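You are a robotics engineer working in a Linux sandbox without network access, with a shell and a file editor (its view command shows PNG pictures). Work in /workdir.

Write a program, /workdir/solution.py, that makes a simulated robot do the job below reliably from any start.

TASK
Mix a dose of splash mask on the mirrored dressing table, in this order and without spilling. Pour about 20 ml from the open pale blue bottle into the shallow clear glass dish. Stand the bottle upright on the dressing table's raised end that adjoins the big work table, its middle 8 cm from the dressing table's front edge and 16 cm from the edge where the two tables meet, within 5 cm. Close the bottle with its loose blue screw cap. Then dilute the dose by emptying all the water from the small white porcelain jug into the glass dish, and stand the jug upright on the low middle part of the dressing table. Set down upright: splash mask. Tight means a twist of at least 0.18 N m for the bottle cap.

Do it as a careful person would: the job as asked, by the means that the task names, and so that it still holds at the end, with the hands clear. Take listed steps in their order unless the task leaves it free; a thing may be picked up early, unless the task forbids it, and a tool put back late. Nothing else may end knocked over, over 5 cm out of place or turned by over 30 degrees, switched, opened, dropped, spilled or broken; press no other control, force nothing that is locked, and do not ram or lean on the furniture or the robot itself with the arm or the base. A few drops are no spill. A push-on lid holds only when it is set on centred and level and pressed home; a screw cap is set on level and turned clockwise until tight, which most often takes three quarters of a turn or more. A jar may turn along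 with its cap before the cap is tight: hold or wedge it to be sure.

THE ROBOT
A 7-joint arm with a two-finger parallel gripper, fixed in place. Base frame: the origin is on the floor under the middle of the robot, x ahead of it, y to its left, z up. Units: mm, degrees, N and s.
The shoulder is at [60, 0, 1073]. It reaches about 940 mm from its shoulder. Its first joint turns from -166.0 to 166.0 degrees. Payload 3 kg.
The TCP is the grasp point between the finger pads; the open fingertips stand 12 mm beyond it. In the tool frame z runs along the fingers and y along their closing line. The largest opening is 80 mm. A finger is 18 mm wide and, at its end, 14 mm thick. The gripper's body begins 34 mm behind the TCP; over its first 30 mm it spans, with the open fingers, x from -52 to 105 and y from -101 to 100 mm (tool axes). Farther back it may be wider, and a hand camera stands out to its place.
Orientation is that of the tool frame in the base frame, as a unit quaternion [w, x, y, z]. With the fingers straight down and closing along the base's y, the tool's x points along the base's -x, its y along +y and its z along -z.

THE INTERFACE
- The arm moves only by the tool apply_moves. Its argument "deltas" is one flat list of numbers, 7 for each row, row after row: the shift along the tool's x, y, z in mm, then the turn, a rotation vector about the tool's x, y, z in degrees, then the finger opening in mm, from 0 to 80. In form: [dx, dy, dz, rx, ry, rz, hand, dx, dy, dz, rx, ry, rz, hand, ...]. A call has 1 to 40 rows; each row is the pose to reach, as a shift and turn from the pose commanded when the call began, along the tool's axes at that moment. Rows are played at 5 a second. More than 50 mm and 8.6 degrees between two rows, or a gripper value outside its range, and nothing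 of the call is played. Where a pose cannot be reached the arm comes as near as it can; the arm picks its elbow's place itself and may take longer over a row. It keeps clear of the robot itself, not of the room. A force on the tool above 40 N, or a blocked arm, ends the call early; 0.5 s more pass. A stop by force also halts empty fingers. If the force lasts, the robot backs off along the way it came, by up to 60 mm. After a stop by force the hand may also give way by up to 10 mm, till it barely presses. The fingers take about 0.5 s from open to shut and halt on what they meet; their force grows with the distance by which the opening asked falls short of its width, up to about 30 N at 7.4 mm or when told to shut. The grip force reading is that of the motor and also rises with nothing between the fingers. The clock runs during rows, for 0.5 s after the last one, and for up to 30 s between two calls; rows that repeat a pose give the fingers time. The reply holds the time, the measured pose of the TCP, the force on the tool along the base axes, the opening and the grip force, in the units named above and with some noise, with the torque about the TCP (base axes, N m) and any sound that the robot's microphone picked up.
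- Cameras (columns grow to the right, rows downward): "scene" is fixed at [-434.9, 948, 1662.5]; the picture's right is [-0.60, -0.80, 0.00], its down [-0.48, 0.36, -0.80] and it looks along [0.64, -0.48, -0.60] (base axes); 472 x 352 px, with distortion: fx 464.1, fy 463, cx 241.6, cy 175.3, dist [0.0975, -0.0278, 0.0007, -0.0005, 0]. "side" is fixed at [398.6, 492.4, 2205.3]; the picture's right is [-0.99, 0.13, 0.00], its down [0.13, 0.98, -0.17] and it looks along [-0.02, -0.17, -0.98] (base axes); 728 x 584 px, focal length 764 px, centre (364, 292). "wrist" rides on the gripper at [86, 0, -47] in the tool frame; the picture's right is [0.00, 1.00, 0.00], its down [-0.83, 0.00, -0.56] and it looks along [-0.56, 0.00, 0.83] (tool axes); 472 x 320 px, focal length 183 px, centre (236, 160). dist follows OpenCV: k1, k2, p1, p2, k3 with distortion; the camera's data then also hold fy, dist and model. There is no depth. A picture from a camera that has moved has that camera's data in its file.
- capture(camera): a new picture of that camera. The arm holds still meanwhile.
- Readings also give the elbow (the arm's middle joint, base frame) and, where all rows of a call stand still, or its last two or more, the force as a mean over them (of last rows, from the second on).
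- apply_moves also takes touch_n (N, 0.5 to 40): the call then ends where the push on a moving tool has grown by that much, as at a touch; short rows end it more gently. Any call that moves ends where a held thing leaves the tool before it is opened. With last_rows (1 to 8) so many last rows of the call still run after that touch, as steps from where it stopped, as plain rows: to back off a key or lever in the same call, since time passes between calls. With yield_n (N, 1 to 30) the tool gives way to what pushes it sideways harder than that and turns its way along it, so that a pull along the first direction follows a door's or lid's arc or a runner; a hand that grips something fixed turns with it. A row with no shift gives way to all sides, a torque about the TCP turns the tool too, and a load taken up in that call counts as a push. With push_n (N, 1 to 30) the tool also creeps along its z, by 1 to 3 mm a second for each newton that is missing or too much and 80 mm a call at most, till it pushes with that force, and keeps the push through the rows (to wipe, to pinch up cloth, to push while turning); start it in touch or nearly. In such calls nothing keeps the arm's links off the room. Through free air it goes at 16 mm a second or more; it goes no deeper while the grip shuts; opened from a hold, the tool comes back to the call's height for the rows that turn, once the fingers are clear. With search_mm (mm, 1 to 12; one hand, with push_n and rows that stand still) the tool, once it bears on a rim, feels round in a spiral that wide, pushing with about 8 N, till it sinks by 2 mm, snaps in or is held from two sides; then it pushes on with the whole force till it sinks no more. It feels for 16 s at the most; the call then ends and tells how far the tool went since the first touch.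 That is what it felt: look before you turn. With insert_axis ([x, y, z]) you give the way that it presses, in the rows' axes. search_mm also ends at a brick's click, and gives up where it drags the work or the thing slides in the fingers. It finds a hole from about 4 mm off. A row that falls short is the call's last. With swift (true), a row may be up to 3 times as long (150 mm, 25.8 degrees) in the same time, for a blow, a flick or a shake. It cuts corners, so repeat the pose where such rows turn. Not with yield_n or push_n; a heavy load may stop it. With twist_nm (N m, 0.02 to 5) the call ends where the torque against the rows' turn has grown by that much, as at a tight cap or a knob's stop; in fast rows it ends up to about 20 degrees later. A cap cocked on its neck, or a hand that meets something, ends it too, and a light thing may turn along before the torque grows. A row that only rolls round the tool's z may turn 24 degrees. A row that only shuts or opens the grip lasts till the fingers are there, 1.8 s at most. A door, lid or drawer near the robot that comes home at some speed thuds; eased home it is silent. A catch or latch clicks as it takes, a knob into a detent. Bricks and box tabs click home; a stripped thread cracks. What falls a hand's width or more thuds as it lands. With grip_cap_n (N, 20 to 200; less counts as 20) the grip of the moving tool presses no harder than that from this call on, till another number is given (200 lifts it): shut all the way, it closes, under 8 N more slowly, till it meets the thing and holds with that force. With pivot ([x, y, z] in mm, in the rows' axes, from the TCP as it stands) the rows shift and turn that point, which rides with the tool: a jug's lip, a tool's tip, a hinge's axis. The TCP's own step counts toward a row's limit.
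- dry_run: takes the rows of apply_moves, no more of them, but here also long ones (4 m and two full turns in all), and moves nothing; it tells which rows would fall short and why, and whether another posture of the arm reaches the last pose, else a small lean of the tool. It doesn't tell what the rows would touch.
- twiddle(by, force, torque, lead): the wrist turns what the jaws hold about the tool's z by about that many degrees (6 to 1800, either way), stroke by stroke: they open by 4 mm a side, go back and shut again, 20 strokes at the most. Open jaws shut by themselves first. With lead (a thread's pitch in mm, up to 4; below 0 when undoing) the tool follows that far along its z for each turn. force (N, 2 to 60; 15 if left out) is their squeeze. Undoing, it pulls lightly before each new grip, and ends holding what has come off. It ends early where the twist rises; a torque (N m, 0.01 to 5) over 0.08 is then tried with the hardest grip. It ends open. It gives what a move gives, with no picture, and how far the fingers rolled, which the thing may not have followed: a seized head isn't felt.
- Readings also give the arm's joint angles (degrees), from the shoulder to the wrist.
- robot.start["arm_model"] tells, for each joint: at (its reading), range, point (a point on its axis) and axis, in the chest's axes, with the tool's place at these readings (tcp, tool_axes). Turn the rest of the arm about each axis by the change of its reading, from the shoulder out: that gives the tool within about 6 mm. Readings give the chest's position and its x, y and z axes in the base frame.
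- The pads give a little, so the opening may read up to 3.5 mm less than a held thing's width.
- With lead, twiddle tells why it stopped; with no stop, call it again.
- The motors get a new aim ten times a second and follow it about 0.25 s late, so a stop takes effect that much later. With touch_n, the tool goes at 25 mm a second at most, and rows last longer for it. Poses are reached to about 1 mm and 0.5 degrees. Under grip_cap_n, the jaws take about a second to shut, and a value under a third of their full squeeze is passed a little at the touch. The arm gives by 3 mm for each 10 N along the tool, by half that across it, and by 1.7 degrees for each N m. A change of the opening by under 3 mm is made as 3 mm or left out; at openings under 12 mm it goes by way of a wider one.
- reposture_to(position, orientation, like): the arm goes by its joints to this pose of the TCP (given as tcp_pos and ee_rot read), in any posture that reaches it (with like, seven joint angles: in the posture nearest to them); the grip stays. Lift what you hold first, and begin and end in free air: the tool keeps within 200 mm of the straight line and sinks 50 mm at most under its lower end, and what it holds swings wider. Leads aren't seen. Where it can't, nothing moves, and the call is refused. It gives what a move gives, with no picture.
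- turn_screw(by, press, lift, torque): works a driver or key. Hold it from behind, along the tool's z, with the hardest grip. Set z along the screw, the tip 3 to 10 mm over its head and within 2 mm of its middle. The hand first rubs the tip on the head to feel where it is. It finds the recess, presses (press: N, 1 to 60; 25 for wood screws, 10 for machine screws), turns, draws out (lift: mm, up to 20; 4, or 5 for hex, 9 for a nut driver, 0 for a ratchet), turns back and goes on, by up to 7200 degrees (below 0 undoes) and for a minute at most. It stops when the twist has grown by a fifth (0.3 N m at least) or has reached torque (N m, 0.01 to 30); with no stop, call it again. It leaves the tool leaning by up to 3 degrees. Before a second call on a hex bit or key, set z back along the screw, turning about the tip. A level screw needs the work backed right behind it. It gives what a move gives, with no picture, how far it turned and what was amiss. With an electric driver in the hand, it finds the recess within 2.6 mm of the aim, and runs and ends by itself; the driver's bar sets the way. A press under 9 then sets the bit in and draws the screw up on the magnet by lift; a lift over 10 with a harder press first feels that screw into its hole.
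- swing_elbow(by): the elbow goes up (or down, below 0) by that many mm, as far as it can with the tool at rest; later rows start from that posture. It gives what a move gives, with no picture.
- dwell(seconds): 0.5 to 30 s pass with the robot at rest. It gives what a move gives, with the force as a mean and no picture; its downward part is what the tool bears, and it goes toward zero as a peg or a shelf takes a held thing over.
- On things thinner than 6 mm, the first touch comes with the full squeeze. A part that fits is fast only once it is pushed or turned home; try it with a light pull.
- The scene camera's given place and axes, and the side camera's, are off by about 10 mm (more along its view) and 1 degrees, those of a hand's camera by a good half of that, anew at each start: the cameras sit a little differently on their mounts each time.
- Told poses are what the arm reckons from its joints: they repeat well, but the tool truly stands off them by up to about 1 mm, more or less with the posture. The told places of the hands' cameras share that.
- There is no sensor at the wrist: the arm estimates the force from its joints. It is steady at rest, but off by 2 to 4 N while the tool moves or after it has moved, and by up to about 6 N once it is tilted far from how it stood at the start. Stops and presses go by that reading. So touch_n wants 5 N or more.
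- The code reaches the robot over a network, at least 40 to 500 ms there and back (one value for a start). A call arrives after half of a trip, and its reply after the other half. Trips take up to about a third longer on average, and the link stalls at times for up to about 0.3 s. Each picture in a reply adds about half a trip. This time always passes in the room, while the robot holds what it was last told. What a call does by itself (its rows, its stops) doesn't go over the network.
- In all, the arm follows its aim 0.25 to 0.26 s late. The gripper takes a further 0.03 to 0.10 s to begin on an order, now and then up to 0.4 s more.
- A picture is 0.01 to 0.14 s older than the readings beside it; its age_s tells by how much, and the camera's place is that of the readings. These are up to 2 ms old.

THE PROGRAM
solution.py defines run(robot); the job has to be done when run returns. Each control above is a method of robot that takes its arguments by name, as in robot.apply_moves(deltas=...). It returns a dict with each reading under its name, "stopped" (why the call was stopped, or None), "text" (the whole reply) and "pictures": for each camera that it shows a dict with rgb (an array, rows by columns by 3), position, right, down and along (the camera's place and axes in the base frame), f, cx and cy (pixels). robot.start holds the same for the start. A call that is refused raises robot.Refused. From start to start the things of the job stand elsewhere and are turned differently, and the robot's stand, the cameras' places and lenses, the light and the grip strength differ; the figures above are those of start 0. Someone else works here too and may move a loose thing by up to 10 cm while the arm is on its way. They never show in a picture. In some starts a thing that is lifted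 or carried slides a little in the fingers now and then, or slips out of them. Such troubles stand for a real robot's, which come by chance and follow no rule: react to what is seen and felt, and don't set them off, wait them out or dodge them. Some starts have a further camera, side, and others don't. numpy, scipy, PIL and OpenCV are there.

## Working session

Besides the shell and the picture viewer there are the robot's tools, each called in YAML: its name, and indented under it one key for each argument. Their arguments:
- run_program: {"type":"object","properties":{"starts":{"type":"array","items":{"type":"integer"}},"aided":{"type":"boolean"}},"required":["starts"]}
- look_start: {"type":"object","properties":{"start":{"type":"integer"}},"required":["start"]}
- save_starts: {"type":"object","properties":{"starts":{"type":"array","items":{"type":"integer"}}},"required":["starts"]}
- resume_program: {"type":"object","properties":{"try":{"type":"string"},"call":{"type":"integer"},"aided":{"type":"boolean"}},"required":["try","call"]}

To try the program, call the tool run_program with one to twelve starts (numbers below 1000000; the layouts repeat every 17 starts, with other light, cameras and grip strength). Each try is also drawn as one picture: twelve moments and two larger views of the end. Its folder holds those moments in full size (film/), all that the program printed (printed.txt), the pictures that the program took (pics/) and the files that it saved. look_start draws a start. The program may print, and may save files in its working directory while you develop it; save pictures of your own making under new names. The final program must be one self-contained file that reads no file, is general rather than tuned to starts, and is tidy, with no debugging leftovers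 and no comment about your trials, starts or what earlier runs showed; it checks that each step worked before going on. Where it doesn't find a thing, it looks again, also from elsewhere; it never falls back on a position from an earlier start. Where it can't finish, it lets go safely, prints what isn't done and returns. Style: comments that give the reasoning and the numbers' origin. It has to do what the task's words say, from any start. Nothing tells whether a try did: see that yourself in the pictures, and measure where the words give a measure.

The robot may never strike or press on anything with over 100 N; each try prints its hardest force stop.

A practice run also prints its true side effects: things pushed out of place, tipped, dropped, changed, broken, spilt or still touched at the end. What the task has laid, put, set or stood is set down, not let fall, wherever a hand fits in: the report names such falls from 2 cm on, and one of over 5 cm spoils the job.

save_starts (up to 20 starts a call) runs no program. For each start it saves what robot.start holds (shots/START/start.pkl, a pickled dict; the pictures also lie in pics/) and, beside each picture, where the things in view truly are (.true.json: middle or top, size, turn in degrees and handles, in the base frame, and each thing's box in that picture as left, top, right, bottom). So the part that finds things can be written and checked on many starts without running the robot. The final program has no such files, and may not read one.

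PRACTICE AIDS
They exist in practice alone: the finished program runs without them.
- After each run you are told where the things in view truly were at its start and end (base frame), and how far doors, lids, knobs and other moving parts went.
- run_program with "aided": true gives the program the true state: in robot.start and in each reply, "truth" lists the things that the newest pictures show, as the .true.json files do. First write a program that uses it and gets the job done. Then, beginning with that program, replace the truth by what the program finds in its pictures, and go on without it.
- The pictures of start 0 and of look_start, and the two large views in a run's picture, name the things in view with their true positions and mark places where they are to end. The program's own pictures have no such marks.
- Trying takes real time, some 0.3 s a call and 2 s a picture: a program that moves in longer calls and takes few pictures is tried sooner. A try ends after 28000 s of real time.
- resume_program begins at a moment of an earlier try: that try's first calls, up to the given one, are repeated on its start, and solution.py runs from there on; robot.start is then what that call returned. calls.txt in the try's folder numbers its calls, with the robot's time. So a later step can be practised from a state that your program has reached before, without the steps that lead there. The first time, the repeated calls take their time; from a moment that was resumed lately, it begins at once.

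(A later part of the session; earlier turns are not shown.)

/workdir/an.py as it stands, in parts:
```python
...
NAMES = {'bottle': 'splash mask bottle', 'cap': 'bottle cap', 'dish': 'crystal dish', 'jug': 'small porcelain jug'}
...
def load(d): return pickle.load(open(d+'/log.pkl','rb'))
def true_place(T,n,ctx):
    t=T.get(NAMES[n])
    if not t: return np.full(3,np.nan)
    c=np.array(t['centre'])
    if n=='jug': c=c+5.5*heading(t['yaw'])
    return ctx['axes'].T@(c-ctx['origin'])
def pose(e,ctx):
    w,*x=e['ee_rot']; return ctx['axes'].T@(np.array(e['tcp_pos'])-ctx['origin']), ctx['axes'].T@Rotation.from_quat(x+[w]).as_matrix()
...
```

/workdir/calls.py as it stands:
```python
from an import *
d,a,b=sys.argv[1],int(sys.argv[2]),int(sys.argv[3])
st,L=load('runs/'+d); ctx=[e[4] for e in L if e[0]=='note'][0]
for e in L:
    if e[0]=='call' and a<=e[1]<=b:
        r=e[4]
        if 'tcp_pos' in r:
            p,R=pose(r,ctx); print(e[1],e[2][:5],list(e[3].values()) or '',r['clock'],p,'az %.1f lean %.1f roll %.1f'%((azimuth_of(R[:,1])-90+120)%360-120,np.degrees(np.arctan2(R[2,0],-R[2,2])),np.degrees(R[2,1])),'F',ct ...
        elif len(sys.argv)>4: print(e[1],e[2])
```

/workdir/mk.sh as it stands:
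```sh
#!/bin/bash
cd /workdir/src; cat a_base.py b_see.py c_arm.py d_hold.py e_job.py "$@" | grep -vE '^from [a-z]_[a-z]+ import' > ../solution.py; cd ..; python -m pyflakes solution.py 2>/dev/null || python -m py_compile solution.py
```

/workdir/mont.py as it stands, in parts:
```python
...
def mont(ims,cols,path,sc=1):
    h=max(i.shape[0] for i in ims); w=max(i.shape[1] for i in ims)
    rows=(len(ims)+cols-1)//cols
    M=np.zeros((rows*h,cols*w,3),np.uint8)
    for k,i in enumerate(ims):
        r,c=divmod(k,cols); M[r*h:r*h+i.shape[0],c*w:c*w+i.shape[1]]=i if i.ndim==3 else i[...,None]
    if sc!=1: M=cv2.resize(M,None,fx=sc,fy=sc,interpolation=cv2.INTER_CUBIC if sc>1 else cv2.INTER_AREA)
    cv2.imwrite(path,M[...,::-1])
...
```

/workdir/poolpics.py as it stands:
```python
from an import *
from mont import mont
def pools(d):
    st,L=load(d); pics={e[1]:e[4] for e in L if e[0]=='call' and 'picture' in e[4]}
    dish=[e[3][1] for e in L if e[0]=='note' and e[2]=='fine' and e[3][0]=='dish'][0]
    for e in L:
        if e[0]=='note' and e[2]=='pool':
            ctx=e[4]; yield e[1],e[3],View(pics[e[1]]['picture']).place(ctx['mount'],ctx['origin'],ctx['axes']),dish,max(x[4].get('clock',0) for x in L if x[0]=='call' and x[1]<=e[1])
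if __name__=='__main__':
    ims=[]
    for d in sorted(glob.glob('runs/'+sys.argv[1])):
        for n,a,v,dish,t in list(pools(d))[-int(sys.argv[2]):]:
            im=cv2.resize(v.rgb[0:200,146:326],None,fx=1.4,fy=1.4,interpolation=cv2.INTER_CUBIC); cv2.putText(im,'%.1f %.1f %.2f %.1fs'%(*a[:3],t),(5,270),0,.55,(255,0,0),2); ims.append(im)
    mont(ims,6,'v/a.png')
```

```bash
cd /workdir && sed -i 's/target = TARGETS\[tuple(int(v) for v in \[t for t in robot.start\[.truth.\] if t\[.name.\] == .crystal dish.\]\[0\]\[.centre.\]\[:2\])\]/c = SPY.T["crystal dish"]["centre"]; target = TARGETS[min(TARGETS, key=lambda k: apart(k, c))]/' src/x_dose.py && grep -n target src/x_dose.py | head -3 && ./mk.sh z_dev.py x_dose.py
```

```text
7:    c = SPY.T["crystal dish"]["centre"]; target = TARGETS[min(TARGETS, key=lambda k: apart(k, c))]
8:    print('target', target)
24:            if strength > 0.5 and radius > target: break
```

run_program:
  starts: [0,1,2,3,5,7]
  aided: true

```text
start 0: the program ran to its end; ended at 201 s after 109 calls; force stops 0; side effects: crystal dish tipped; spilled 18 ml or g; crystal dish was pushed out of place; crystal dish is still touched; something was spilt; picture: runs/030_start0/film.png
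truly, at the start (base frame, mm): splash mask bottle middle [354.0, 571.0, 867.0], turned 102.0 degrees; crystal dish middle [334.0, 422.0, 770.0], turned 141.0 degrees; dressing table book end top [212.0, 566.0, 800.0], turned -135.0 degrees; small porcelain jug middle [662.0, 83.0, 795.0], turned 124.0 degrees; dressing table top top [594.0, 340.0, 754.0], turned -135.0 degrees; torn mask sachet middle [470.0, 336.0, 758.0], its own corners [[565.0, 340.0, 757.0], [480.0, 431.0, 757.0], [377.0, 334.0, 760.0], [461.0, 242.0, 759.0]], 100% lying open; torn-off sachet strip middle [580.0, 278.0, 754.0], its own corners [[599.0, 326.0, 754.0], [538.0, 239.0, 754.0], [553.0, 221.0, 754.0], [624.0, 323.0, 754.0]], 100% lying open; used backing paper middle [490.0, 351.0, 763.0], its own corners [[416.0, 335.0, 764.0], [425.0, 347.0, 764.0], [518.0, 306.0, 765.0], [509.0, 294.0, 761.0]], 58% lying open; flower stopper middle [583.0, 465.0, 851.0], turned -83.0 degrees; jar lid middle [451.0, 467.0, 774.0], turned -45.0 degrees; floss case lid middle [524.0, 477.0, 783.0], turned to -0.0 degrees (shut 0.0, open 115.0); black jar middle [451.0, 467.0, 766.0], turned -45.0 degrees; perfume bottle middle [584.0, 468.0, 795.0], turned -83.0 degrees; gold beaded ring middle [515.0, 532.0, 837.0], turned -135.0 degrees
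truly, at the end (base frame, mm): splash mask bottle middle [235.0, 535.0, 867.0], turned 83.0 degrees; crystal dish middle [430.0, 329.0, 914.0], turned -56.0 degrees; dressing table book end top [212.0, 566.0, 800.0], turned -135.0 degrees; small porcelain jug middle [662.0, 83.0, 795.0], turned 124.0 degrees; dressing table top top [594.0, 340.0, 754.0], turned -135.0 degrees; torn mask sachet middle [470.0, 336.0, 757.0], its own corners [[565.0, 340.0, 756.0], [480.0, 431.0, 757.0], [377.0, 334.0, 758.0], [461.0, 242.0, 758.0]], 100% lying open; used backing paper middle [490.0, 350.0, 761.0], its own corners [[415.0, 335.0, 760.0], [424.0, 347.0, 760.0], [518.0, 306.0, 760.0], [509.0, 294.0, 759.0]], 58% lying open; torn-off sachet strip middle [580.0, 278.0, 754.0], its own corners [[599.0, 326.0, 754.0], [538.0, 239.0, 754.0], [553.0, 221.0, 754.0], [624.0, 323.0, 754.0]], 100% lying open; jar lid middle [451.0, 467.0, 774.0], turned -45.0 degrees; black jar middle [451.0, 467.0, 766.0], turned -45.0 degrees; flower stopper middle [583.0, 465.0, 851.0], turned -83.0 degrees; floss case lid middle [524.0, 477.0, 783.0], turned to -0.0 degrees (shut 0.0, open 115.0); dental floss case middle [524.0, 477.0, 767.0], turned -67.0 degrees; perfume bottle middle [584.0, 468.0, 795.0], turned -83.0 degrees; gold beaded ring middle [515.0, 532.0, 837.0], turned -135.0 degrees; dressing table wide drawer middle [563.0, 313.0, 662.0], slid to 0.0 (shut 0.0, open 257.0)
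truly, parts that move: floss case lid turns from 0 (shut) to 115 (open) degrees: -0 at the start, -0 to -0 on the way, -0 at the end; dressing table top right drawer slides from 0 (shut) to 273 (open) mm: 0 at the start, 0 to 0 on the way, 0 at the end; dressing table wide drawer slides from 0 (shut) to 257 (open) mm: 0 at the start, 0 to 0 on the way, 0 at the end; book cover turns from 0 (shut) to 175 (open) degrees: -0 at the start, -0 to -0 on the way, -0 at the end; dressing table top left drawer slides from 0 (shut) to 273 (open) mm: 0 at the start, 0 to 0 on the way, 0 at the end; jewelry box top drawer slides from 0 (shut) to 95 (open) mm: 0 at the start, 0 to 0 on the way, 0 at the end
target 30.5
dish grip 7.1

start 1: the program ran to its end; ended at 199 s after 108 calls; force stops 0; side effects: crystal dish tipped; spilled 19 ml or g; crystal dish was pushed out of place; crystal dish is still touched; something was spilt; picture: runs/030_start1/film.png
truly, at the start (base frame, mm): splash mask bottle middle [379.0, 663.0, 867.0], turned -135.0 degrees; crystal dish middle [367.0, 544.0, 770.0], turned -62.0 degrees; dressing table book end top [247.0, 672.0, 800.0], turned -135.0 degrees; small porcelain jug middle [650.0, 233.0, 795.0], turned -114.0 degrees; dressing table top top [629.0, 446.0, 754.0], turned -135.0 degrees
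truly, at the end (base frame, mm): splash mask bottle middle [273.0, 641.0, 867.0], turned -150.0 degrees; crystal dish middle [467.0, 437.0, 916.0], turned -149.0 degrees; dressing table book end top [247.0, 672.0, 800.0], turned -135.0 degrees; small porcelain jug middle [650.0, 233.0, 795.0], turned -114.0 degrees; dressing table top top [629.0, 446.0, 754.0], turned -135.0 degrees; torn mask sachet middle [506.0, 442.0, 757.0], its own corners [[601.0, 446.0, 756.0], [515.0, 537.0, 757.0], [413.0, 440.0, 758.0], [497.0, 348.0, 758.0]], 100% lying open; used backing paper middle [525.0, 457.0, 761.0], its own corners [[451.0, 441.0, 761.0], [460.0, 453.0, 761.0], [554.0, 412.0, 759.0], [545.0, 400.0, 759.0]], 58% lying open; torn-off sachet strip middle [616.0, 384.0, 754.0], its own corners [[634.0, 432.0, 754.0], [573.0, 345.0, 754.0], [588.0, 327.0, 754.0], [660.0, 429.0, 754.0]], 100% lying open; jar lid middle [487.0, 573.0, 774.0], turned -45.0 degrees; black jar middle [487.0, 573.0, 766.0], turned -45.0 degrees; flower stopper middle [619.0, 571.0, 851.0], turned -83.0 degrees; floss case lid middle [559.0, 583.0, 783.0], turned to -0.0 degrees (shut 0.0, open 115.0); dental floss case middle [559.0, 583.0, 767.0], turned -67.0 degrees; perfume bottle middle [620.0, 574.0, 795.0], turned -83.0 degrees; gold beaded ring middle [550.0, 638.0, 837.0], turned -135.0 degrees; dressing table wide drawer middle [598.0, 419.0, 662.0], slid to 0.0 (shut 0.0, open 257.0)
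truly, parts that move: dressing table top right drawer slides from 0 (shut) to 273 (open) mm: 0 at the start, 0 to 0 on the way, 0 at the end; floss case lid turns from 0 (shut) to 115 (open) degrees: -0 at the start, -0 to -0 on the way, -0 at the end; book cover turns from 0 (shut) to 175 (open) degrees: -0 at the start, -0 to -0 on the way, -0 at the end; dressing table top left drawer slides from 0 (shut) to 273 (open) mm: 0 at the start, 0 to 0 on the way, 0 at the end; jewelry box top drawer slides from 0 (shut) to 95 (open) mm: 0 at the start, 0 to 0 on the way, 0 at the end; dressing table wide drawer slides from 0 (shut) to 257 (open) mm: 0 at the start, 0 to 0 on the way, 0 at the end
target 32
dish grip 6.9

start 2: the program ran to its end; ended at 170 s after 106 calls; force stops 0; side effects: crystal dish tipped; spilled 14 ml or g; crystal dish was pushed out of place; crystal dish is still touched; something was spilt; picture: runs/030_start2/film.png
truly, at the start (base frame, mm): splash mask bottle middle [286.0, 683.0, 867.0], turned -105.0 degrees; crystal dish middle [318.0, 530.0, 770.0], turned -135.0 degrees; dressing table book end top [177.0, 672.0, 800.0], turned -135.0 degrees; small porcelain jug middle [623.0, 188.0, 795.0], turned 161.0 degrees; dressing table top top [559.0, 446.0, 754.0], turned -135.0 degrees; bottle cap middle [134.0, 700.0, 815.0], turned -135.0 degrees; jar lid middle [281.0, 731.0, 829.0], turned -45.0 degrees
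truly, at the end (base frame, mm): splash mask bottle middle [201.0, 643.0, 867.0], turned -120.0 degrees; crystal dish middle [402.0, 434.0, 912.0], turned -99.0 degrees; dressing table book end top [177.0, 672.0, 800.0], turned -135.0 degrees; small porcelain jug middle [623.0, 188.0, 795.0], turned 161.0 degrees; dressing table top top [559.0, 446.0, 754.0], turned -135.0 degrees; torn mask sachet middle [435.0, 442.0, 757.0], its own corners [[530.0, 446.0, 757.0], [444.0, 537.0, 757.0], [342.0, 440.0, 758.0], [426.0, 348.0, 758.0]], 100% lying open; used backing paper middle [454.0, 457.0, 761.0], its own corners [[380.0, 441.0, 760.0], [389.0, 453.0, 760.0], [483.0, 412.0, 760.0], [474.0, 400.0, 759.0]], 58% lying open; torn-off sachet strip middle [545.0, 384.0, 754.0], its own corners [[564.0, 432.0, 754.0], [502.0, 345.0, 754.0], [517.0, 327.0, 754.0], [589.0, 429.0, 754.0]], 100% lying open; jar lid middle [416.0, 573.0, 774.0], turned -45.0 degrees; black jar middle [416.0, 573.0, 766.0], turned -45.0 degrees; flower stopper middle [548.0, 571.0, 851.0], turned -83.0 degrees; floss case lid middle [489.0, 583.0, 783.0], turned to -0.0 degrees (shut 0.0, open 115.0); dental floss case middle [489.0, 583.0, 767.0], turned -67.0 degrees; perfume bottle middle [549.0, 574.0, 795.0], turned -83.0 degrees; gold beaded ring middle [479.0, 638.0, 837.0], turned -135.0 degrees; dressing table wide drawer middle [527.0, 419.0, 662.0], slid to 0.0 (shut 0.0, open 257.0)
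truly, parts that move: dressing table top right drawer slides from 0 (shut) to 273 (open) mm: 0 at the start, 0 to 0 on the way, 0 at the end; floss case lid turns from 0 (shut) to 115 (open) degrees: -0 at the start, -0 to -0 on the way, -0 at the end; book cover turns from 0 (shut) to 175 (open) degrees: -0 at the start, -0 to -0 on the way, -0 at the end; dressing table top left drawer slides from 0 (shut) to 273 (open) mm: 0 at the start, 0 to 0 on the way, 0 at the end; jewelry box top drawer slides from 0 (shut) to 95 (open) mm: 0 at the start, 0 to 0 on the way, 0 at the end; dressing table wide drawer slides from 0 (shut) to 257 (open) mm: 0 at the start, 0 to 0 on the way, 0 at the end
target 29
dish grip 10.9

start 3: the program ran to its end; ended at 128 s after 75 calls; force stops 1, the hardest at 40 N; side effects: splash bottle tipped; crystal dish was pushed out of place; splash bottle is still touched; picture: runs/030_start3/film.png
truly, at the start (base frame, mm): splash mask bottle middle [385.0, 591.0, 867.0], turned 107.0 degrees; crystal dish middle [402.0, 466.0, 770.0], turned 38.0 degrees; dressing table book end top [247.0, 601.0, 800.0], turned -135.0 degrees; small porcelain jug middle [728.0, 123.0, 795.0], turned 52.0 degrees; dressing table top top [629.0, 375.0, 754.0], turned -135.0 degrees; bottle cap middle [205.0, 629.0, 815.0], turned -135.0 degrees
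truly, at the end (base frame, mm): splash mask bottle middle [355.0, 466.0, 823.0], turned 102.0 degrees; crystal dish middle [338.0, 452.0, 780.0], turned 22.0 degrees; dressing table book end top [247.0, 601.0, 800.0], turned -135.0 degrees; small porcelain jug middle [728.0, 123.0, 795.0], turned 52.0 degrees; dressing table top top [629.0, 375.0, 754.0], turned -135.0 degrees; jar lid middle [487.0, 502.0, 774.0], turned -45.0 degrees; black jar middle [487.0, 502.0, 766.0], turned -45.0 degrees; torn mask sachet middle [506.0, 371.0, 758.0], its own corners [[601.0, 375.0, 757.0], [515.0, 466.0, 757.0], [413.0, 369.0, 760.0], [497.0, 278.0, 759.0]], 100% lying open; used backing paper middle [525.0, 386.0, 763.0], its own corners [[451.0, 370.0, 764.0], [460.0, 382.0, 764.0], [554.0, 341.0, 765.0], [545.0, 329.0, 761.0]], 58% lying open; jar lid middle [352.0, 660.0, 829.0], turned -45.0 degrees; small glass jar middle [352.0, 660.0, 816.0], turned -45.0 degrees; floss case lid middle [559.0, 513.0, 783.0], turned to -0.0 degrees (shut 0.0, open 115.0); gold beaded ring middle [550.0, 567.0, 837.0], turned -135.0 degrees; dental floss case middle [559.0, 513.0, 767.0], turned -67.0 degrees; gold bead bracelet middle [520.0, 624.0, 839.0], turned -95.0 degrees; bottle cap middle [205.0, 629.0, 815.0], turned -135.0 degrees
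truly, parts that move: dressing table top right drawer slides from 0 (shut) to 273 (open) mm: 0 at the start, 0 to 0 on the way, 0 at the end; floss case lid turns from 0 (shut) to 115 (open) degrees: -0 at the start, -0 to -0 on the way, -0 at the end; book cover turns from 0 (shut) to 175 (open) degrees: -0 at the start, -0 to -0 on the way, -0 at the end; dressing table top left drawer slides from 0 (shut) to 273 (open) mm: 0 at the start, 0 to 0 on the way, 0 at the end; jewelry box top drawer slides from 0 (shut) to 95 (open) mm: 0 at the start, 0 to 0 on the way, 0 at the end
target 33
Traceback (most recent call last):
  File "solution.py", line 999, in run
    (DEV if 'DEV' in globals() else _run)(SPY)
    ~~~~~~~~~~~~~~~~~~~~~~~~~~~~~~~~~~~~~^^^^^
  File "solution.py", line 1019, in DEV
    arm.go(*hold.pouring(lip, azimuth, tilt), degrees=1)
    ~~~~~~^^^^^^^^^^^^^^^^^^^^^^^^^^^^^^^^^^^^^^^^^^^^^^
  File "solution.py", line 440, in go
    self.through([(place, self.azimuth if azimuth is None else azimuth, self.lean if lean is None else lean)], **pace)
    ~~~~~~~~~~~~^^^^^^^^^^^^^^^^^^^^^^^^^^^^^^^^^^^^^^^^^^^^^^^^^^^^^^^^^^^^^^^^^^^^^^^^^^^^^^^^^^^^^^^^^^^^^^^^^^^^^^
  File "solution.py", line 428, in through
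    raise Trouble(f'the arm did not get through: {stopped}')
<run_path>.Trouble: the arm did not get through: stopped in row 2: the force on the tool passed its limit at 40 N (the readings are from after the stop); the commanded pose is now the measured one

start 5: the program ran to its end; ended at 183 s after 108 calls; force stops 0; side effects: crystal dish tipped; spilled 25 ml or g; crystal dish was pushed out of place; crystal dish is still touched; something was spilt; picture: runs/030_start5/film.png
truly, at the start (base frame, mm): splash mask bottle middle [348.0, 716.0, 867.0], turned 55.0 degrees; crystal dish middle [353.0, 566.0, 770.0], turned -135.0 degrees; dressing table book end top [212.0, 707.0, 800.0], turned -135.0 degrees; small porcelain jug middle [685.0, 223.0, 795.0], turned 134.0 degrees; dressing table top top [594.0, 481.0, 754.0], turned -135.0 degrees
truly, at the end (base frame, mm): splash mask bottle middle [236.0, 676.0, 867.0], turned 38.0 degrees; crystal dish middle [439.0, 468.0, 912.0], turned -98.0 degrees; dressing table book end top [212.0, 707.0, 800.0], turned -135.0 degrees; small porcelain jug middle [685.0, 223.0, 795.0], turned 134.0 degrees; dressing table top top [594.0, 481.0, 754.0], turned -135.0 degrees; torn mask sachet middle [470.0, 477.0, 757.0], its own corners [[565.0, 481.0, 756.0], [480.0, 572.0, 757.0], [377.0, 475.0, 758.0], [461.0, 384.0, 758.0]], 100% lying open; used backing paper middle [490.0, 492.0, 761.0], its own corners [[415.0, 476.0, 760.0], [424.0, 488.0, 760.0], [518.0, 447.0, 760.0], [509.0, 435.0, 759.0]], 58% lying open; torn-off sachet strip middle [580.0, 419.0, 754.0], its own corners [[599.0, 467.0, 754.0], [538.0, 380.0, 754.0], [553.0, 362.0, 754.0], [624.0, 465.0, 754.0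]], 100% lying open; jar lid middle [451.0, 608.0, 774.0], turned -45.0 degrees; flower stopper middle [583.0, 606.0, 851.0], turned -83.0 degrees; floss case lid middle [524.0, 619.0, 783.0], turned to -0.0 degrees (shut 0.0, open 115.0); perfume bottle middle [584.0, 609.0, 795.0], turned -83.0 degrees; gold beaded ring middle [515.0, 673.0, 837.0], turned -135.0 degrees; dressing table wide drawer middle [563.0, 455.0, 662.0], slid to 0.0 (shut 0.0, open 257.0); purple stone middle [548.0, 714.0, 888.0], turned -111.0 degrees; lower mask half middle [700.0, 518.0, 755.0], its own corners [[633.0, 534.0, 755.0], [701.0, 450.0, 755.0], [797.0, 460.0, 755.0], [663.0, 626.0, 755.0]], 100% lying open
truly, parts that move: dressing table top right drawer slides from 0 (shut) to 273 (open) mm: 0 at the start, 0 to 0 on the way, 0 at the end; dressing table wide drawer slides from 0 (shut) to 257 (open) mm: 0 at the start, 0 to 0 on the way, 0 at the end; floss case lid turns from 0 (shut) to 115 (open) degrees: -0 at the start, -0 to -0 on the way, -0 at the end; book cover turns from 0 (shut) to 175 (open) degrees: -0 at the start, -0 to -0 on the way, -0 at the end; dressing table top left drawer slides from 0 (shut) to 273 (open) mm: 0 at the start, 0 to 0 on the way, 0 at the end; jewelry box top drawer slides from 0 (shut) to 95 (open) mm: 0 at the start, 0 to 0 on the way, 0 at the end
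target 31.3
dish grip 9.9

start 7: the program ran to its end; ended at 189 s after 104 calls; force stops 0; side effects: crystal dish tipped; spilled 13 ml or g; crystal dish was pushed out of place; crystal dish is still touched; something was spilt; picture: runs/030_start7/film.png
truly, at the start (base frame, mm): splash mask bottle middle [217.0, 749.0, 867.0], turned 121.0 degrees; crystal dish middle [300.0, 545.0, 770.0], turned 123.0 degrees; dressing table book end top [177.0, 672.0, 800.0], turned -135.0 degrees; small porcelain jug middle [580.0, 245.0, 795.0], turned -41.0 degrees; dressing table top top [559.0, 446.0, 754.0], turned -135.0 degrees; bottle cap middle [134.0, 700.0, 815.0], turned -135.0 degrees; jar lid middle [281.0, 731.0, 829.0], turned -45.0 degrees; small glass jar middle [281.0, 731.0, 816.0], turned -45.0 degrees; jar lid middle [88.0, 852.0, 839.0], turned -45.0 degrees; bamboo stirrer middle [-14.0, 778.0, 803.0], turned 48.0 degrees; clay mask jar middle [88.0, 852.0, 821.0], turned -45.0 degrees; book cover middle [352.0, 832.0, 886.0], turned to -0.0 degrees (shut 0.0, open 175.0); black hardback book middle [351.0, 832.0, 878.0], turned -135.0 degrees; jar lid middle [416.0, 573.0, 774.0], turned -45.0 degrees; gold bead bracelet middle [450.0, 694.0, 839.0], turned -95.0 degrees; black jar middle [416.0, 573.0, 766.0], turned -45.0 degrees
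truly, at the end (base frame, mm): splash mask bottle middle [202.0, 644.0, 867.0], turned 105.0 degrees; crystal dish middle [396.0, 440.0, 912.0], turned 31.0 degrees; dressing table book end top [177.0, 672.0, 800.0], turned -135.0 degrees; small porcelain jug middle [580.0, 245.0, 795.0], turned -41.0 degrees; dressing table top top [559.0, 446.0, 754.0], turned -135.0 degrees; torn mask sachet middle [435.0, 442.0, 757.0], its own corners [[530.0, 446.0, 756.0], [444.0, 537.0, 757.0], [342.0, 440.0, 758.0], [426.0, 348.0, 758.0]], 100% lying open; used backing paper middle [454.0, 457.0, 761.0], its own corners [[380.0, 441.0, 760.0], [389.0, 453.0, 760.0], [483.0, 412.0, 760.0], [474.0, 400.0, 759.0]], 58% lying open; torn-off sachet strip middle [545.0, 384.0, 754.0], its own corners [[564.0, 432.0, 754.0], [502.0, 345.0, 754.0], [517.0, 327.0, 754.0], [589.0, 429.0, 754.0]], 100% lying open; jar lid middle [416.0, 573.0, 774.0], turned -45.0 degrees; flower stopper middle [548.0, 571.0, 851.0], turned -83.0 degrees; floss case lid middle [489.0, 583.0, 783.0], turned to -0.0 degrees (shut 0.0, open 115.0); perfume bottle middle [549.0, 574.0, 795.0], turned -83.0 degrees; gold beaded ring middle [479.0, 638.0, 837.0], turned -135.0 degrees; dressing table wide drawer middle [527.0, 419.0, 662.0], slid to 0.0 (shut 0.0, open 257.0); purple stone middle [512.0, 678.0, 888.0], turned -111.0 degrees; gold bead bracelet middle [450.0, 694.0, 839.0], turned -95.0 degrees
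truly, parts that move: book cover turns from 0 (shut) to 175 (open) degrees: -0 at the start, -0 to -0 on the way, -0 at the end; dressing table top right drawer slides from 0 (shut) to 273 (open) mm: 0 at the start, 0 to 0 on the way, 0 at the end; dressing table wide drawer slides from 0 (shut) to 257 (open) mm: 0 at the start, 0 to 0 on the way, 0 at the end; floss case lid turns from 0 (shut) to 115 (open) degrees: -0 at the start, -0 to -0 on the way, -0 at the end; dressing table top left drawer slides from 0 (shut) to 273 (open) mm: 0 at the start, 0 to 0 on the way, 0 at the end
target 27.5
dish grip 6.5
```

```bash
cd /workdir; python an.py '030_start3' fine hold pool stop | cut -c1-150 | tail -22; python calls.py 030_start3 66 76; python an.py '030*' pool above | awk '/==/ || $5>20 && $6>0.4 || /above/' | cut -c1-120
python - <<'E'
from an import *
st,L=load('runs/030_start3'); ctx=[e[4] for e in L if e[0]=='note'][0]; last=None
for e in L:
    if e[0]=='call' and 'crystal dish' in e[4]['truth']:
        t=e[4]['truth']['crystal dish']; c=(t['centre'],t['yaw'],t['tilt'])
        if c!=last: print(e[1],e[2],c,true_place(e[4]['truth'],'dish',ctx))
        last=c
E
```

```text
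54 101s pool 75.00 25.48 0.11 13.33 77.17
56 103s hold bottle true-belief [-6.6  0.8 15.3] tilt 34 belief 76.5 open 41.0 [-2.  15.5] [0.46 0.49] 0.81
56 103s pool 76.50 25.13 0.12 14.01 76.49
58 105s hold bottle true-belief [-6.8  1.1 15.6] tilt 35 belief 77.8 open 41.8 [-2.  15.5] [0.44 0.45] 0.81
58 105s pool 78.00 28.05 0.07 12.50 77.76
60 108s hold bottle true-belief [-5.6  2.1 15.2] tilt 35 belief 79.3 open 42.1 [-2.  15.5] [0.36 0.39] 0.81
60 108s pool 79.50 24.95 0.11 11.00 79.25
62 110s hold bottle true-belief [11.1  2.1 10.1] tilt 35 belief 72.7 open 42.4 [13.5  7.5] [0.13 0.32] 0.81
62 110s pool 81.00 25.60 0.13 9.50 72.74
64 113s hold bottle true-belief [ 1.6  1.9 12.5] tilt 43 belief 84.1 open 42.2 [4. 9.] [0.24 0.32] 0.81
64 113s pool 82.50 39.38 0.22 -0.11 84.11
66 115s hold bottle true-belief [ 2.6  0.8 11.9] tilt 42 belief 83.3 open 41.9 [4. 9.] [0.32 0.32] 0.81
66 115s pool 84.00 39.43 0.24 0.69 83.31
68 118s hold bottle true-belief [4.3 1.2 9.7] tilt 42 belief 77.5 open 41.9 [5.5 1.5] [0.22 0.31] 0.81
68 118s pool 85.50 39.91 0.23 -1.03 77.53
70 121s hold bottle true-belief [ 3.   1.5 15.8] tilt 47 belief 95.1 open 41.8 [-0.5 10. ] [0.19 0.33] 0.81
70 121s pool 87.00 36.43 0.20 -10.50 95.10
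72 125s hold bottle true-belief [ 3.1  1.3 15.1] tilt 43 belief 89.2 open 42.1 [-0.5 10. ] [0.27 0.32] 0.81
72 125s pool 88.50 38.02 0.19 -4.24 89.24
74 126s hold bottle true-belief [ 3.   1.3 14.5] tilt 43 belief 96.3 open 42.2 [-2. 16.] [0.27 0.33] 0.81
74 126s pool 90.00 38.63 0.26 -5.00 96.27
75 STOP stopped in row 2: the force on the tool passed its limit at 40 N (the readings are from after the stop); the commanded pose is now the measure
67 apply  117.7 [  73.5 -302.6  837.2] az 135.3 lean -1.0 roll 0.2 F [  2.8 -15.8   4.2] o 41.9 [53, 24, 3, 125, -1, 32, -123] 
69 apply  121.4 [  74.7 -303.4  835.8] az 134.8 lean -10.1 roll 0.6 F [  3.5 -17.2   8.1] o 41.8 [47, 26, 8, 120, 7, 41, -131] 
71 apply  124.6 [  70.5 -299.5  837.5] az 135.1 lean -4.2 roll 0.3 F [  3.2 -21.8  17.6] o 42.1 [52, 24, 4, 124, 3, 35, -126] 
73 apply  126.5 [  71.1 -298.5  835.3] az 135.4 lean -5.3 roll 0.7 F [  0.  -22.2  30.1] o 42.2 [52, 25, 4, 123, 3, 36, -127] 
75 apply  128.3 [  72.5 -299.8  837.7] az 135.5 lean -4.9 roll 0.6 F [ 0.3 -6.6  1.1] o 41.5 [51, 24, 5, 123, 3, 36, -127] stopped in row 2: th
== runs/030_start0
68 120s pool 85.50 27.32 0.64 -10.50 85.56
70 123s pool 86.20 29.58 0.58 -11.20 86.14
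72 125s pool 86.20 34.15 0.51 -11.20 86.14
75 130s pool 78.20 32.15 0.67
77 132s pool 78.20 32.08 0.68
79 136s pool 62 32.23 0.77
96 167s above [  71. -309.  754.] 0.09 [[33.22 0.61] [32.19 0.67] [31.88 0.68]]
== runs/030_start1
70 122s pool 87.00 29.48 0.46 -12.00 87.17
72 124s pool 88.50 36.09 0.53 -13.50 88.44
75 129s pool 80.50 33.06 0.68
77 132s pool 80.50 33.11 0.66
79 135s pool 62 32.77 0.74
96 166s above [  77. -295.  754.] 0.08 [[32.58 0.67] [32.74 0.68] [32.37 0.71]]
== runs/030_start2
68 102s pool 85.50 29.91 0.43 -10.50 85.55
70 104s pool 87.00 29.20 0.62 -12.00 86.93
73 108s pool 79.00 30.96 0.67
75 110s pool 79.00 31.05 0.65
77 113s pool 62 31.03 0.71
94 140s above [  83. -322.  754.] 0.10 [[30.88 0.65] [31.07 0.66] [31.00 0.71]]
== runs/030_start3
== runs/030_start5
68 110s pool 85.50 27.36 0.43 -10.50 85.44
70 112s pool 87.00 34.10 0.44 -12.00 87.29
72 114s pool 88.50 32.94 0.65 -13.50 88.78
75 118s pool 80.50 34.84 0.70
77 120s pool 80.50 34.83 0.72
79 123s pool 62 35.10 0.72
96 152s above [  87. -323.  754.] 0.06 [[35.36 0.63] [34.43 0.63] [34.32 0.68]]
== runs/030_start7
66 115s pool 84.00 24.76 0.42 -9.00 83.95
68 117s pool 85.50 28.23 0.54 -10.50 85.44
71 122s pool 77.50 30.65 0.66
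73 125s pool 77.50 30.64 0.67
75 127s pool 62 30.80 0.65
92 158s above [  80. -301.  754.] 0.12 [[30.94 0.61] [30.94 0.62] [30.89 0.69]]
1 apply_moves ([402.0, 466.0, 770.0], 38.0, 0) [  97.6 -325.7  770. ]
45 apply_moves ([340.0, 456.0, 770.0], 20.0, 0) [  46.6 -289.   770. ]
49 apply_moves ([339.0, 454.0, 780.0], 23.0, 31) [  44.5 -289.7  780. ]
51 apply_moves ([339.0, 453.0, 780.0], 24.0, 32) [  43.8 -290.4  780. ]
53 apply_moves ([339.0, 453.0, 780.0], 24.0, 33) [  43.8 -290.4  780. ]
55 apply_moves ([338.0, 453.0, 781.0], 27.0, 36) [  43.1 -289.7  781. ]
57 apply_moves ([338.0, 453.0, 781.0], 27.0, 37) [  43.1 -289.7  781. ]
59 apply_moves ([338.0, 454.0, 781.0], 28.0, 37) [  43.8 -289.   781. ]
62 capture ([339.0, 454.0, 781.0], 28.0, 37) [  44.5 -289.7  781. ]
63 apply_moves ([341.0, 456.0, 780.0], 25.0, 33) [  47.3 -289.7  780. ]
65 apply_moves ([340.0, 455.0, 780.0], 25.0, 33) [  45.9 -289.7  780. ]
67 apply_moves ([340.0, 454.0, 780.0], 25.0, 32) [  45.2 -290.4  780. ]
69 apply_moves ([340.0, 454.0, 779.0], 23.0, 30) [  45.2 -290.4  779. ]
71 apply_moves ([338.0, 453.0, 780.0], 23.0, 32) [  43.1 -289.7  780. ]
73 apply_moves ([339.0, 453.0, 780.0], 23.0, 32) [  43.8 -290.4  780. ]
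75 apply_moves ([338.0, 452.0, 780.0], 22.0, 31) [  42.4 -290.4  780. ]
```

View /workdir/runs/030_start3/film.png

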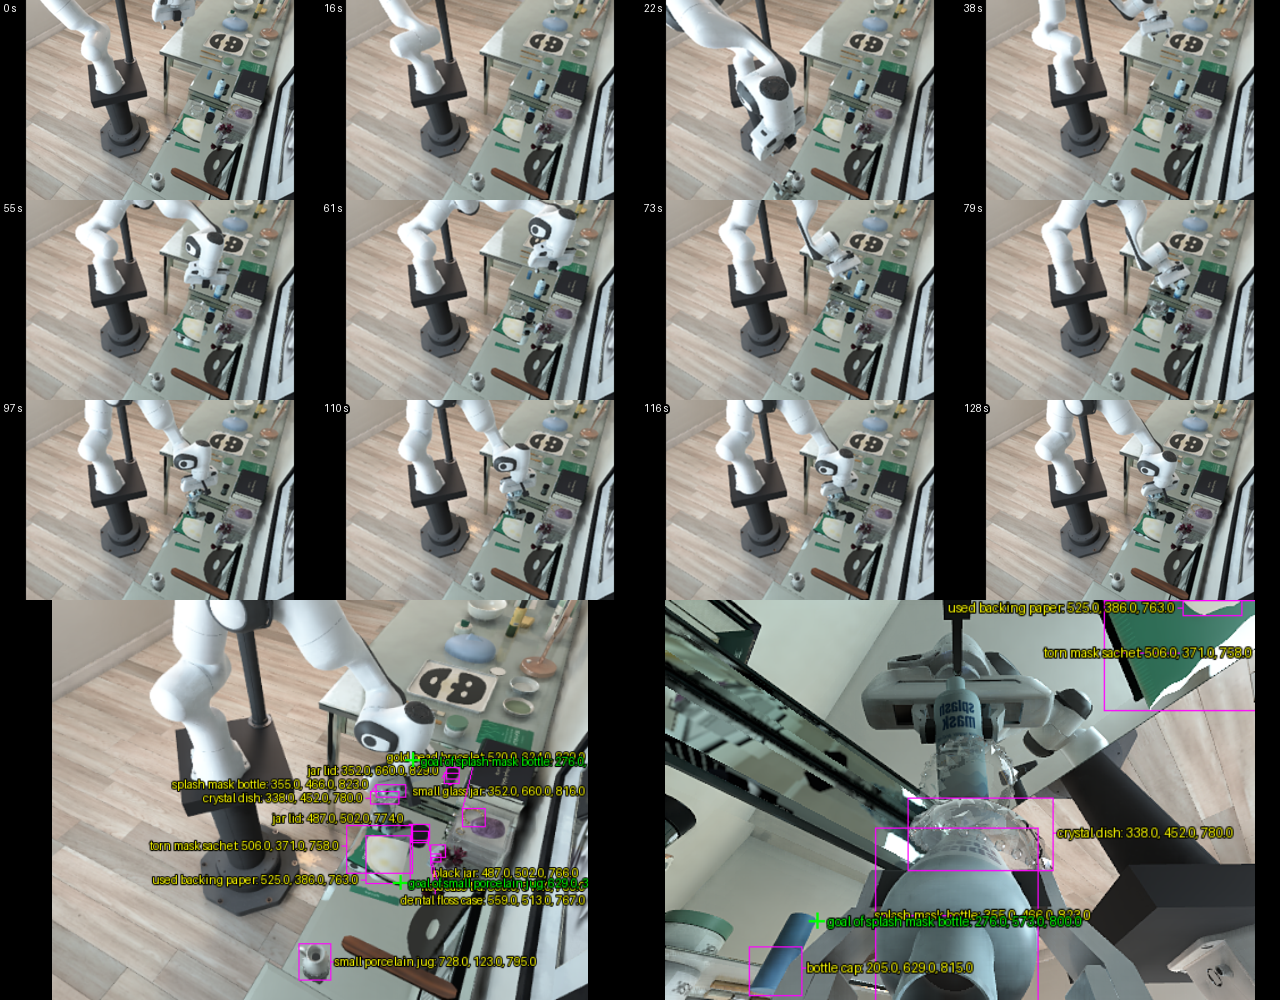

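```bash
cd /workdir && python an.py '030_start3' fine take hold stop | cut -c1-150 | head -12; python calls.py 030_start3 36 52; python - <<'E'
from an import *
from mont import mont
st,L=load('runs/030_start3'); ctx=[e[4] for e in L if e[0]=='note'][0]; last=None
for e in L:
    if e[0]=='call' and 41<=e[1]<=52:
        t=e[4]['truth'].get(NAMES['bottle']); print(e[1],e[2],t and (true_place(e[4]['truth'],'bottle',ctx),t['tilt']), true_place(e[4]['truth'],'dish',ctx), e[4]['text'][:100].replace('\n',' ') if e[1]==45 else '', e[4].get('sound'))
mont([e[4]['picture']['rgb'] for e in L if e[0]=='call' and 42<=e[1]<=50 and 'picture' in e[4]],3,'v/a.png')
E
```

```text
== runs/030_start3
27 55s fine dish [  98. -326.] err [ 0.4 -0.3] score 0.11
34 66s fine bottle [ 173.  -223.6] err [-0.8  1.5] score 0.80
41 81s take bottle 41.50
44 84s hold bottle true-belief [-24.   -0.9  10.5] tilt 1 belief 13.1 open 40.9 [-0.5 13. ] [0.19 0.43] 0.81
46 90s hold bottle true-belief [-7.7 -0.7  5. ] tilt 25 belief 25.2 open 40.6 [ 16. -12.] [0.08 0.37] 0.81
48 93s hold bottle true-belief [-5.8 -0.3 29.4] tilt 33 belief 82.3 open 40.2 [6. 8.] [0.12 0.31] 0.81
50 97s hold bottle true-belief [ 2.4  0.6 26.9] tilt 29 belief 74.9 open 40.2 [15.5 10.5] [0.18 0.32] 0.81
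52 99s hold bottle true-belief [-0.9  1.  23.5] tilt 36 belief 76.1 open 40.3 [15. 13.] [0.19 0.31] 0.81
54 101s hold bottle true-belief [-18.8   0.7  23.5] tilt 36 belief 77.2 open 40.3 [-2.  15.5] [0.21 0.43] 0.81
56 103s hold bottle true-belief [-6.6  0.8 15.3] tilt 34 belief 76.5 open 41.0 [-2.  15.5] [0.46 0.49] 0.81
58 105s hold bottle true-belief [-6.8  1.1 15.6] tilt 35 belief 77.8 open 41.8 [-2.  15.5] [0.44 0.45] 0.81
37 apply  75.2 [ 135.2 -201.3  893.9] az 150.2 lean 75.0 roll -0.1 F [-2.7 -4.4  1.1] o 71.0 [106, 36, -33, 117, -97, 48, -28] 
39 apply  77.7 [ 173.4 -223.1  882.6] az 150.2 lean 75.0 roll -0.1 F [-6.1 -2.8 -0.5] o 71.0 [101, 40, -33, 111, -99, 44, -28] 
40 apply  79.4 [ 173.4 -223.1  882.7] az 150.3 lean 74.9 roll -0.2 F [-6.  -3.2 -0.5] o 41.5 [101, 40, -33, 111, -99, 44, -28] 
41 apply  80.6 [ 173.4 -223.1  882.7] az 150.3 lean 74.9 roll -0.2 F [-6.  -3.2 -0.6] o 41.5 [101, 40, -33, 111, -99, 44, -28] 
43 apply  83.6 [ 173.4 -223.6  924.9] az 150.3 lean 74.9 roll -0.2 F [-4.7 -5.7 -1.2] o 40.9 [103, 35, -36, 113, -98, 44, -32] 
45 apply  89.7 [  74.4 -302.3  872.6] az 135.0 lean 37.8 roll -0.1 F [-3.5 -5.8  0.5] o 40.6 [89, 20, -29, 131, -64, 26, -60] 
47 apply  92.9 [  81.8 -309.1  873.3] az 135.2 lean 0.7 roll -0.3 F [-2.3 -3.5 -2.1] o 40.2 [55, 20, 1, 125, -1, 35, -124] 
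49 apply  96.8 [  76.  -303.4  862.9] az 135.3 lean 10.6 roll -0.2 F [  1.4 -10.3  13.2] o 40.2 [63, 19, -6, 129, -16, 27, -109] 
51 apply  99.1 [  81.8 -308.9  856.4] az 134.9 lean 11.9 roll -0.1 F [  1.1 -11.5  15.3] o 40.3 [66, 21, -9, 128, -16, 25, -108] 
41 apply_moves (array([ 173.8, -223.8,  867. ]), 0) [  97.6 -325.7  770. ]  None
42 capture (array([ 173.8, -223.8,  867. ]), 0) [  97.6 -325.7  770. ]  None
43 apply_moves (array([ 174.5, -223.1,  885. ]), 1) [  97.6 -325.7  770. ]  None
44 capture (array([ 174.5, -223.1,  885. ]), 1) [  97.6 -325.7  770. ]  None
45 apply_moves (array([  63.6, -290.4,  836. ]), 25) [  46.6 -289.   770. ] clock: 89.7 tcp_pos: [369.1, 466.2, 872.6] ee_rot: [-0.001, 0.946, -0.001, 0.324] force: [1.6, -6.6, None
46 capture (array([  63.6, -290.4,  836. ]), 25) [  46.6 -289.   770. ]  None
47 apply_moves (array([  63.6, -290.4,  841. ]), 33) [  46.6 -289.   770. ]  None
48 capture (array([  63.6, -290.4,  841. ]), 33) [  46.6 -289.   770. ]  None
49 apply_moves (array([  60. , -288.2,  829. ]), 29) [  44.5 -289.7  780. ]  None
50 capture (array([  60. , -288.2,  829. ]), 29) [  44.5 -289.7  780. ]  None
51 apply_moves (array([  63.6, -291.8,  826. ]), 36) [  43.8 -290.4  780. ]  None
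52 capture (array([  63.6, -291.8,  826. ]), 36) [  43.8 -290.4  780. ]  None
```

View /workdir/v/a.png

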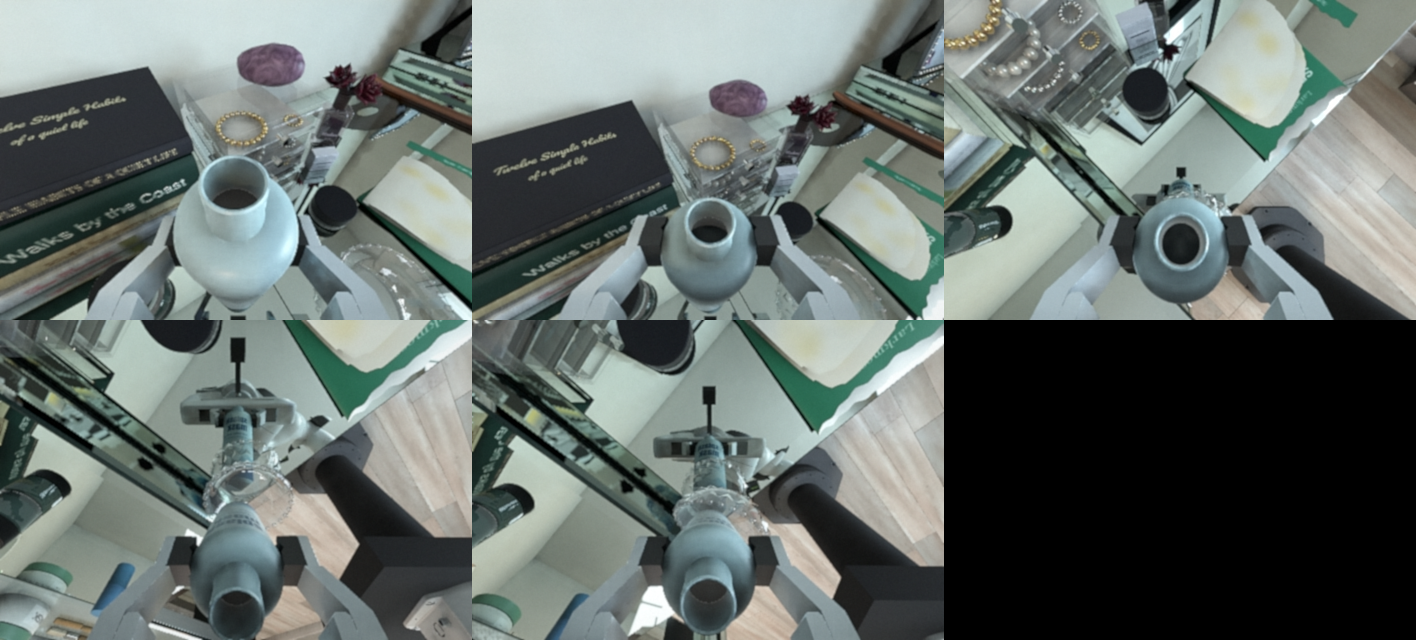

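```bash
cd /workdir && cat > slide2.py <<'E'
from an import *
for d in sorted(sum([glob.glob('runs/'+p) for p in sys.argv[1:]],[])):
    st,L=load(d); ctx=[e[4] for e in L if e[0]=='note'][0]
    takes={e[1]:e[3][0] for e in L if e[0]=='note' and e[2]=='take'}; held=None; last=None
    for e in L:
        if e[0]!='call': continue
        r=e[4]
        if 'tcp_pos' not in r: continue
        p,R=pose(r,ctx)
        if e[1] in takes: held=takes[e[1]]; o=r['opening']; prev=None; n0=e[1]; t0=r['clock']
        if held and r['opening']>o+8: held=None
        t=r['truth'].get(NAMES[held]) if held else None
        if t:
            c=R.T@(ctx['axes'].T@(np.array(t['centre'])-ctx['origin'])-p); lean=np.degrees(np.arctan2(R[2,0],-R[2,2]))
            if prev is None: l0=lean
            cur=np.r_[c,t['tilt']-abs(l0-lean)]
            if prev is not None and (abs(cur-prev)[:3].max()>2.4 or abs(cur-prev)[3]>2.4):
                print(d[5:],held,'call',e[1],'(+%d, %.0f-%.0fs)'%(e[1]-n0,last[2]-t0,r['clock']-t0),'d',cur-prev,'tcp',last[0],'->',p,'lean %.0f->%.0f'%(last[1],lean),'open',o,r['opening'],'gf',r['grasp_force'])
            prev=cur; last=p,lean,r['clock']
E
python slide2.py '020*' '027*' '028*' '029*' '030*' | grep -v ' cap ' | grep -v '030_start3.*call [5-7]' | cut -c1-190
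```

```text
027_start2 jug call 196 (+4, 2-9s) d [ 1.6  0.2 -2.   5.9] tcp [  76.8 -647.5  853.3] -> [  79.7 -273.3  857.8] lean 78->13 open 27.5 27.2 gf 31.0
027_start7 bottle call 53 (+12, 17-21s) d [-0.7  0.6  1.6 -2.8] tcp [  35.3 -236.5  854.2] -> [  37.3 -237.9  864.7] lean 5->13 open 40.8 40.8 gf 41.6
027_start7 bottle call 55 (+14, 21-26s) d [-0.5 -0.5 -0.   5.7] tcp [  37.3 -237.9  864.7] -> [  66.  -267.   888.7] lean 13->75 open 40.8 40.8 gf 40.7
028_start10 jug call 204 (+2, 0-3s) d [ 0.7 -0.6 -0.4  2.9] tcp [  76.8 -646.7  811.6] -> [  76.4 -647.1  852.8] lean 78->78 open 27.3 27.2 gf 42.0
028_start11 bottle call 45 (+4, 2-9s) d [-1.1  0.3 -0.7  3.9] tcp [ 168.5 -192.3  923.9] -> [  31.5 -295.8  874.9] lean 75->25 open 41.2 40.9 gf 41.5
028_start11 jug call 215 (+4, 2-8s) d [-11.1   0.2  10.5  -0.4] tcp [ 191.1 -644.4  838.9] -> [  78.1 -654.2  840.4] lean 0->-0 open 36.3 36.3 gf 42.6
028_start11 jug call 271 (+2, 0-3s) d [-1.6  0.1 -0.1  3. ] tcp [  76.8 -646.8  811.8] -> [  76.3 -646.5  852.4] lean 78->78 open 27.3 28.8 gf 42.7
028_start11 jug call 286 (+17, 22-29s) d [ 1.9 -0.   0.7  3.7] tcp [  62.  -295.   855.5] -> [ 106.6 -552.5  849.9] lean 8->78 open 27.3 27.1 gf 43.4
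028_start13 jug call 190 (+4, 2-8s) d [ 0.7 -2.  10.   2. ] tcp [  74.9 -780.9  840.1] -> [  78.8 -654.8  841.1] lean 0->1 open 36.4 36.4 gf 34.1
028_start13 jug call 209 (+4, 2-8s) d [-0.1 -0.2 -1.3  4. ] tcp [  77.4 -646.9  852.2] -> [  68.6 -308.3  842.9] lean 78->13 open 27.3 27.3 gf 33.0
028_start13 jug call 222 (+17, 22-28s) d [ 0.3 -0.9  0.4  3.7] tcp [  64.6 -285.5  854.9] -> [ 109.1 -542.9  847.3] lean 8->78 open 27.3 27.0 gf 33.2
028_start13 jug call 224 (+19, 28-31s) d [-0.3  0.7 -1.   3. ] tcp [ 109.1 -542.9  847.3] -> [  76.1 -647.   852.4] lean 78->78 open 27.3 26.8 gf 32.3
028_start8 jug call 184 (+4, 2-10s) d [ 1.3 -2.6  1.7  1.7] tcp [ 175.  -812.3  840.1] -> [  78.  -655.9  838.9] lean 0->-0 open 36.2 36.1 gf 42.5
028_start8 jug call 241 (+4, 2-8s) d [-0.2  0.2 -1.   4.8] tcp [  76.1 -646.8  852.7] -> [  87.  -339.3  843. ] lean 78->13 open 27.3 27.1 gf 43.0
028_start9 bottle call 55 (+14, 21-27s) d [-0.7 -0.1  1.2  2.8] tcp [  43.9 -282.2  864.9] -> [  73.8 -312.3  873.9] lean 13->75 open 41.0 40.8 gf 24.0
028_start9 jug call 257 (+2, 0-3s) d [-3.3  0.  -0.1  3.9] tcp [  77.2 -647.7  811.5] -> [  77.4 -647.1  852.7] lean 78->78 open 27.6 29.5 gf 24.0
028_start9 jug call 259 (+4, 3-9s) d [ 3.6 -0.3 -1.9  0.3] tcp [  77.4 -647.1  852.7] -> [  81.  -308.9  844.3] lean 78->13 open 27.6 27.4 gf 23.8
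030_start3 bottle call 43 (+2, 0-3s) d [-23.4  -1.3   6.4   1. ] tcp [ 173.4 -223.1  882.7] -> [ 173.4 -223.6  924.9] lean 75->75 open 41.5 40.9 gf 28.6
030_start3 bottle call 45 (+4, 3-9s) d [  3.2   0.2   8.  -13.1] tcp [ 173.4 -223.6  924.9] -> [  74.4 -302.3  872.6] lean 75->38 open 41.5 40.6 gf 28.1
030_start3 bottle call 47 (+6, 9-12s) d [  8.7   0.4  12.9 -29.1] tcp [  74.4 -302.3  872.6] -> [  81.8 -309.1  873.3] lean 38->1 open 41.5 40.2 gf 28.4
030_start3 bottle call 49 (+8, 12-16s) d [-1.4  0.9 -2.7  5.9] tcp [  81.8 -309.1  873.3] -> [  76.  -303.4  862.9] lean 1->11 open 41.5 40.2 gf 28.2
```

```bash
cd /workdir && python - <<'E'
from poolpics import *
ims=[]
for d in sorted(glob.glob('runs/030*')):
    if 'start3' in d: continue
    for n,a,v,dish,t in list(pools(d))[-7:-1]:
        im=cv2.resize(v.rgb[10:220,136:336],None,fx=1.15,fy=1.15,interpolation=cv2.INTER_CUBIC); cv2.putText(im,'%.1f %.1f %.2f %.1fs'%(*a[:3],t),(5,16),0,.55,(255,0,0),2); ims.append(im)
mont(ims,6,'v/a.png')
E
```

```text
(no output)
```

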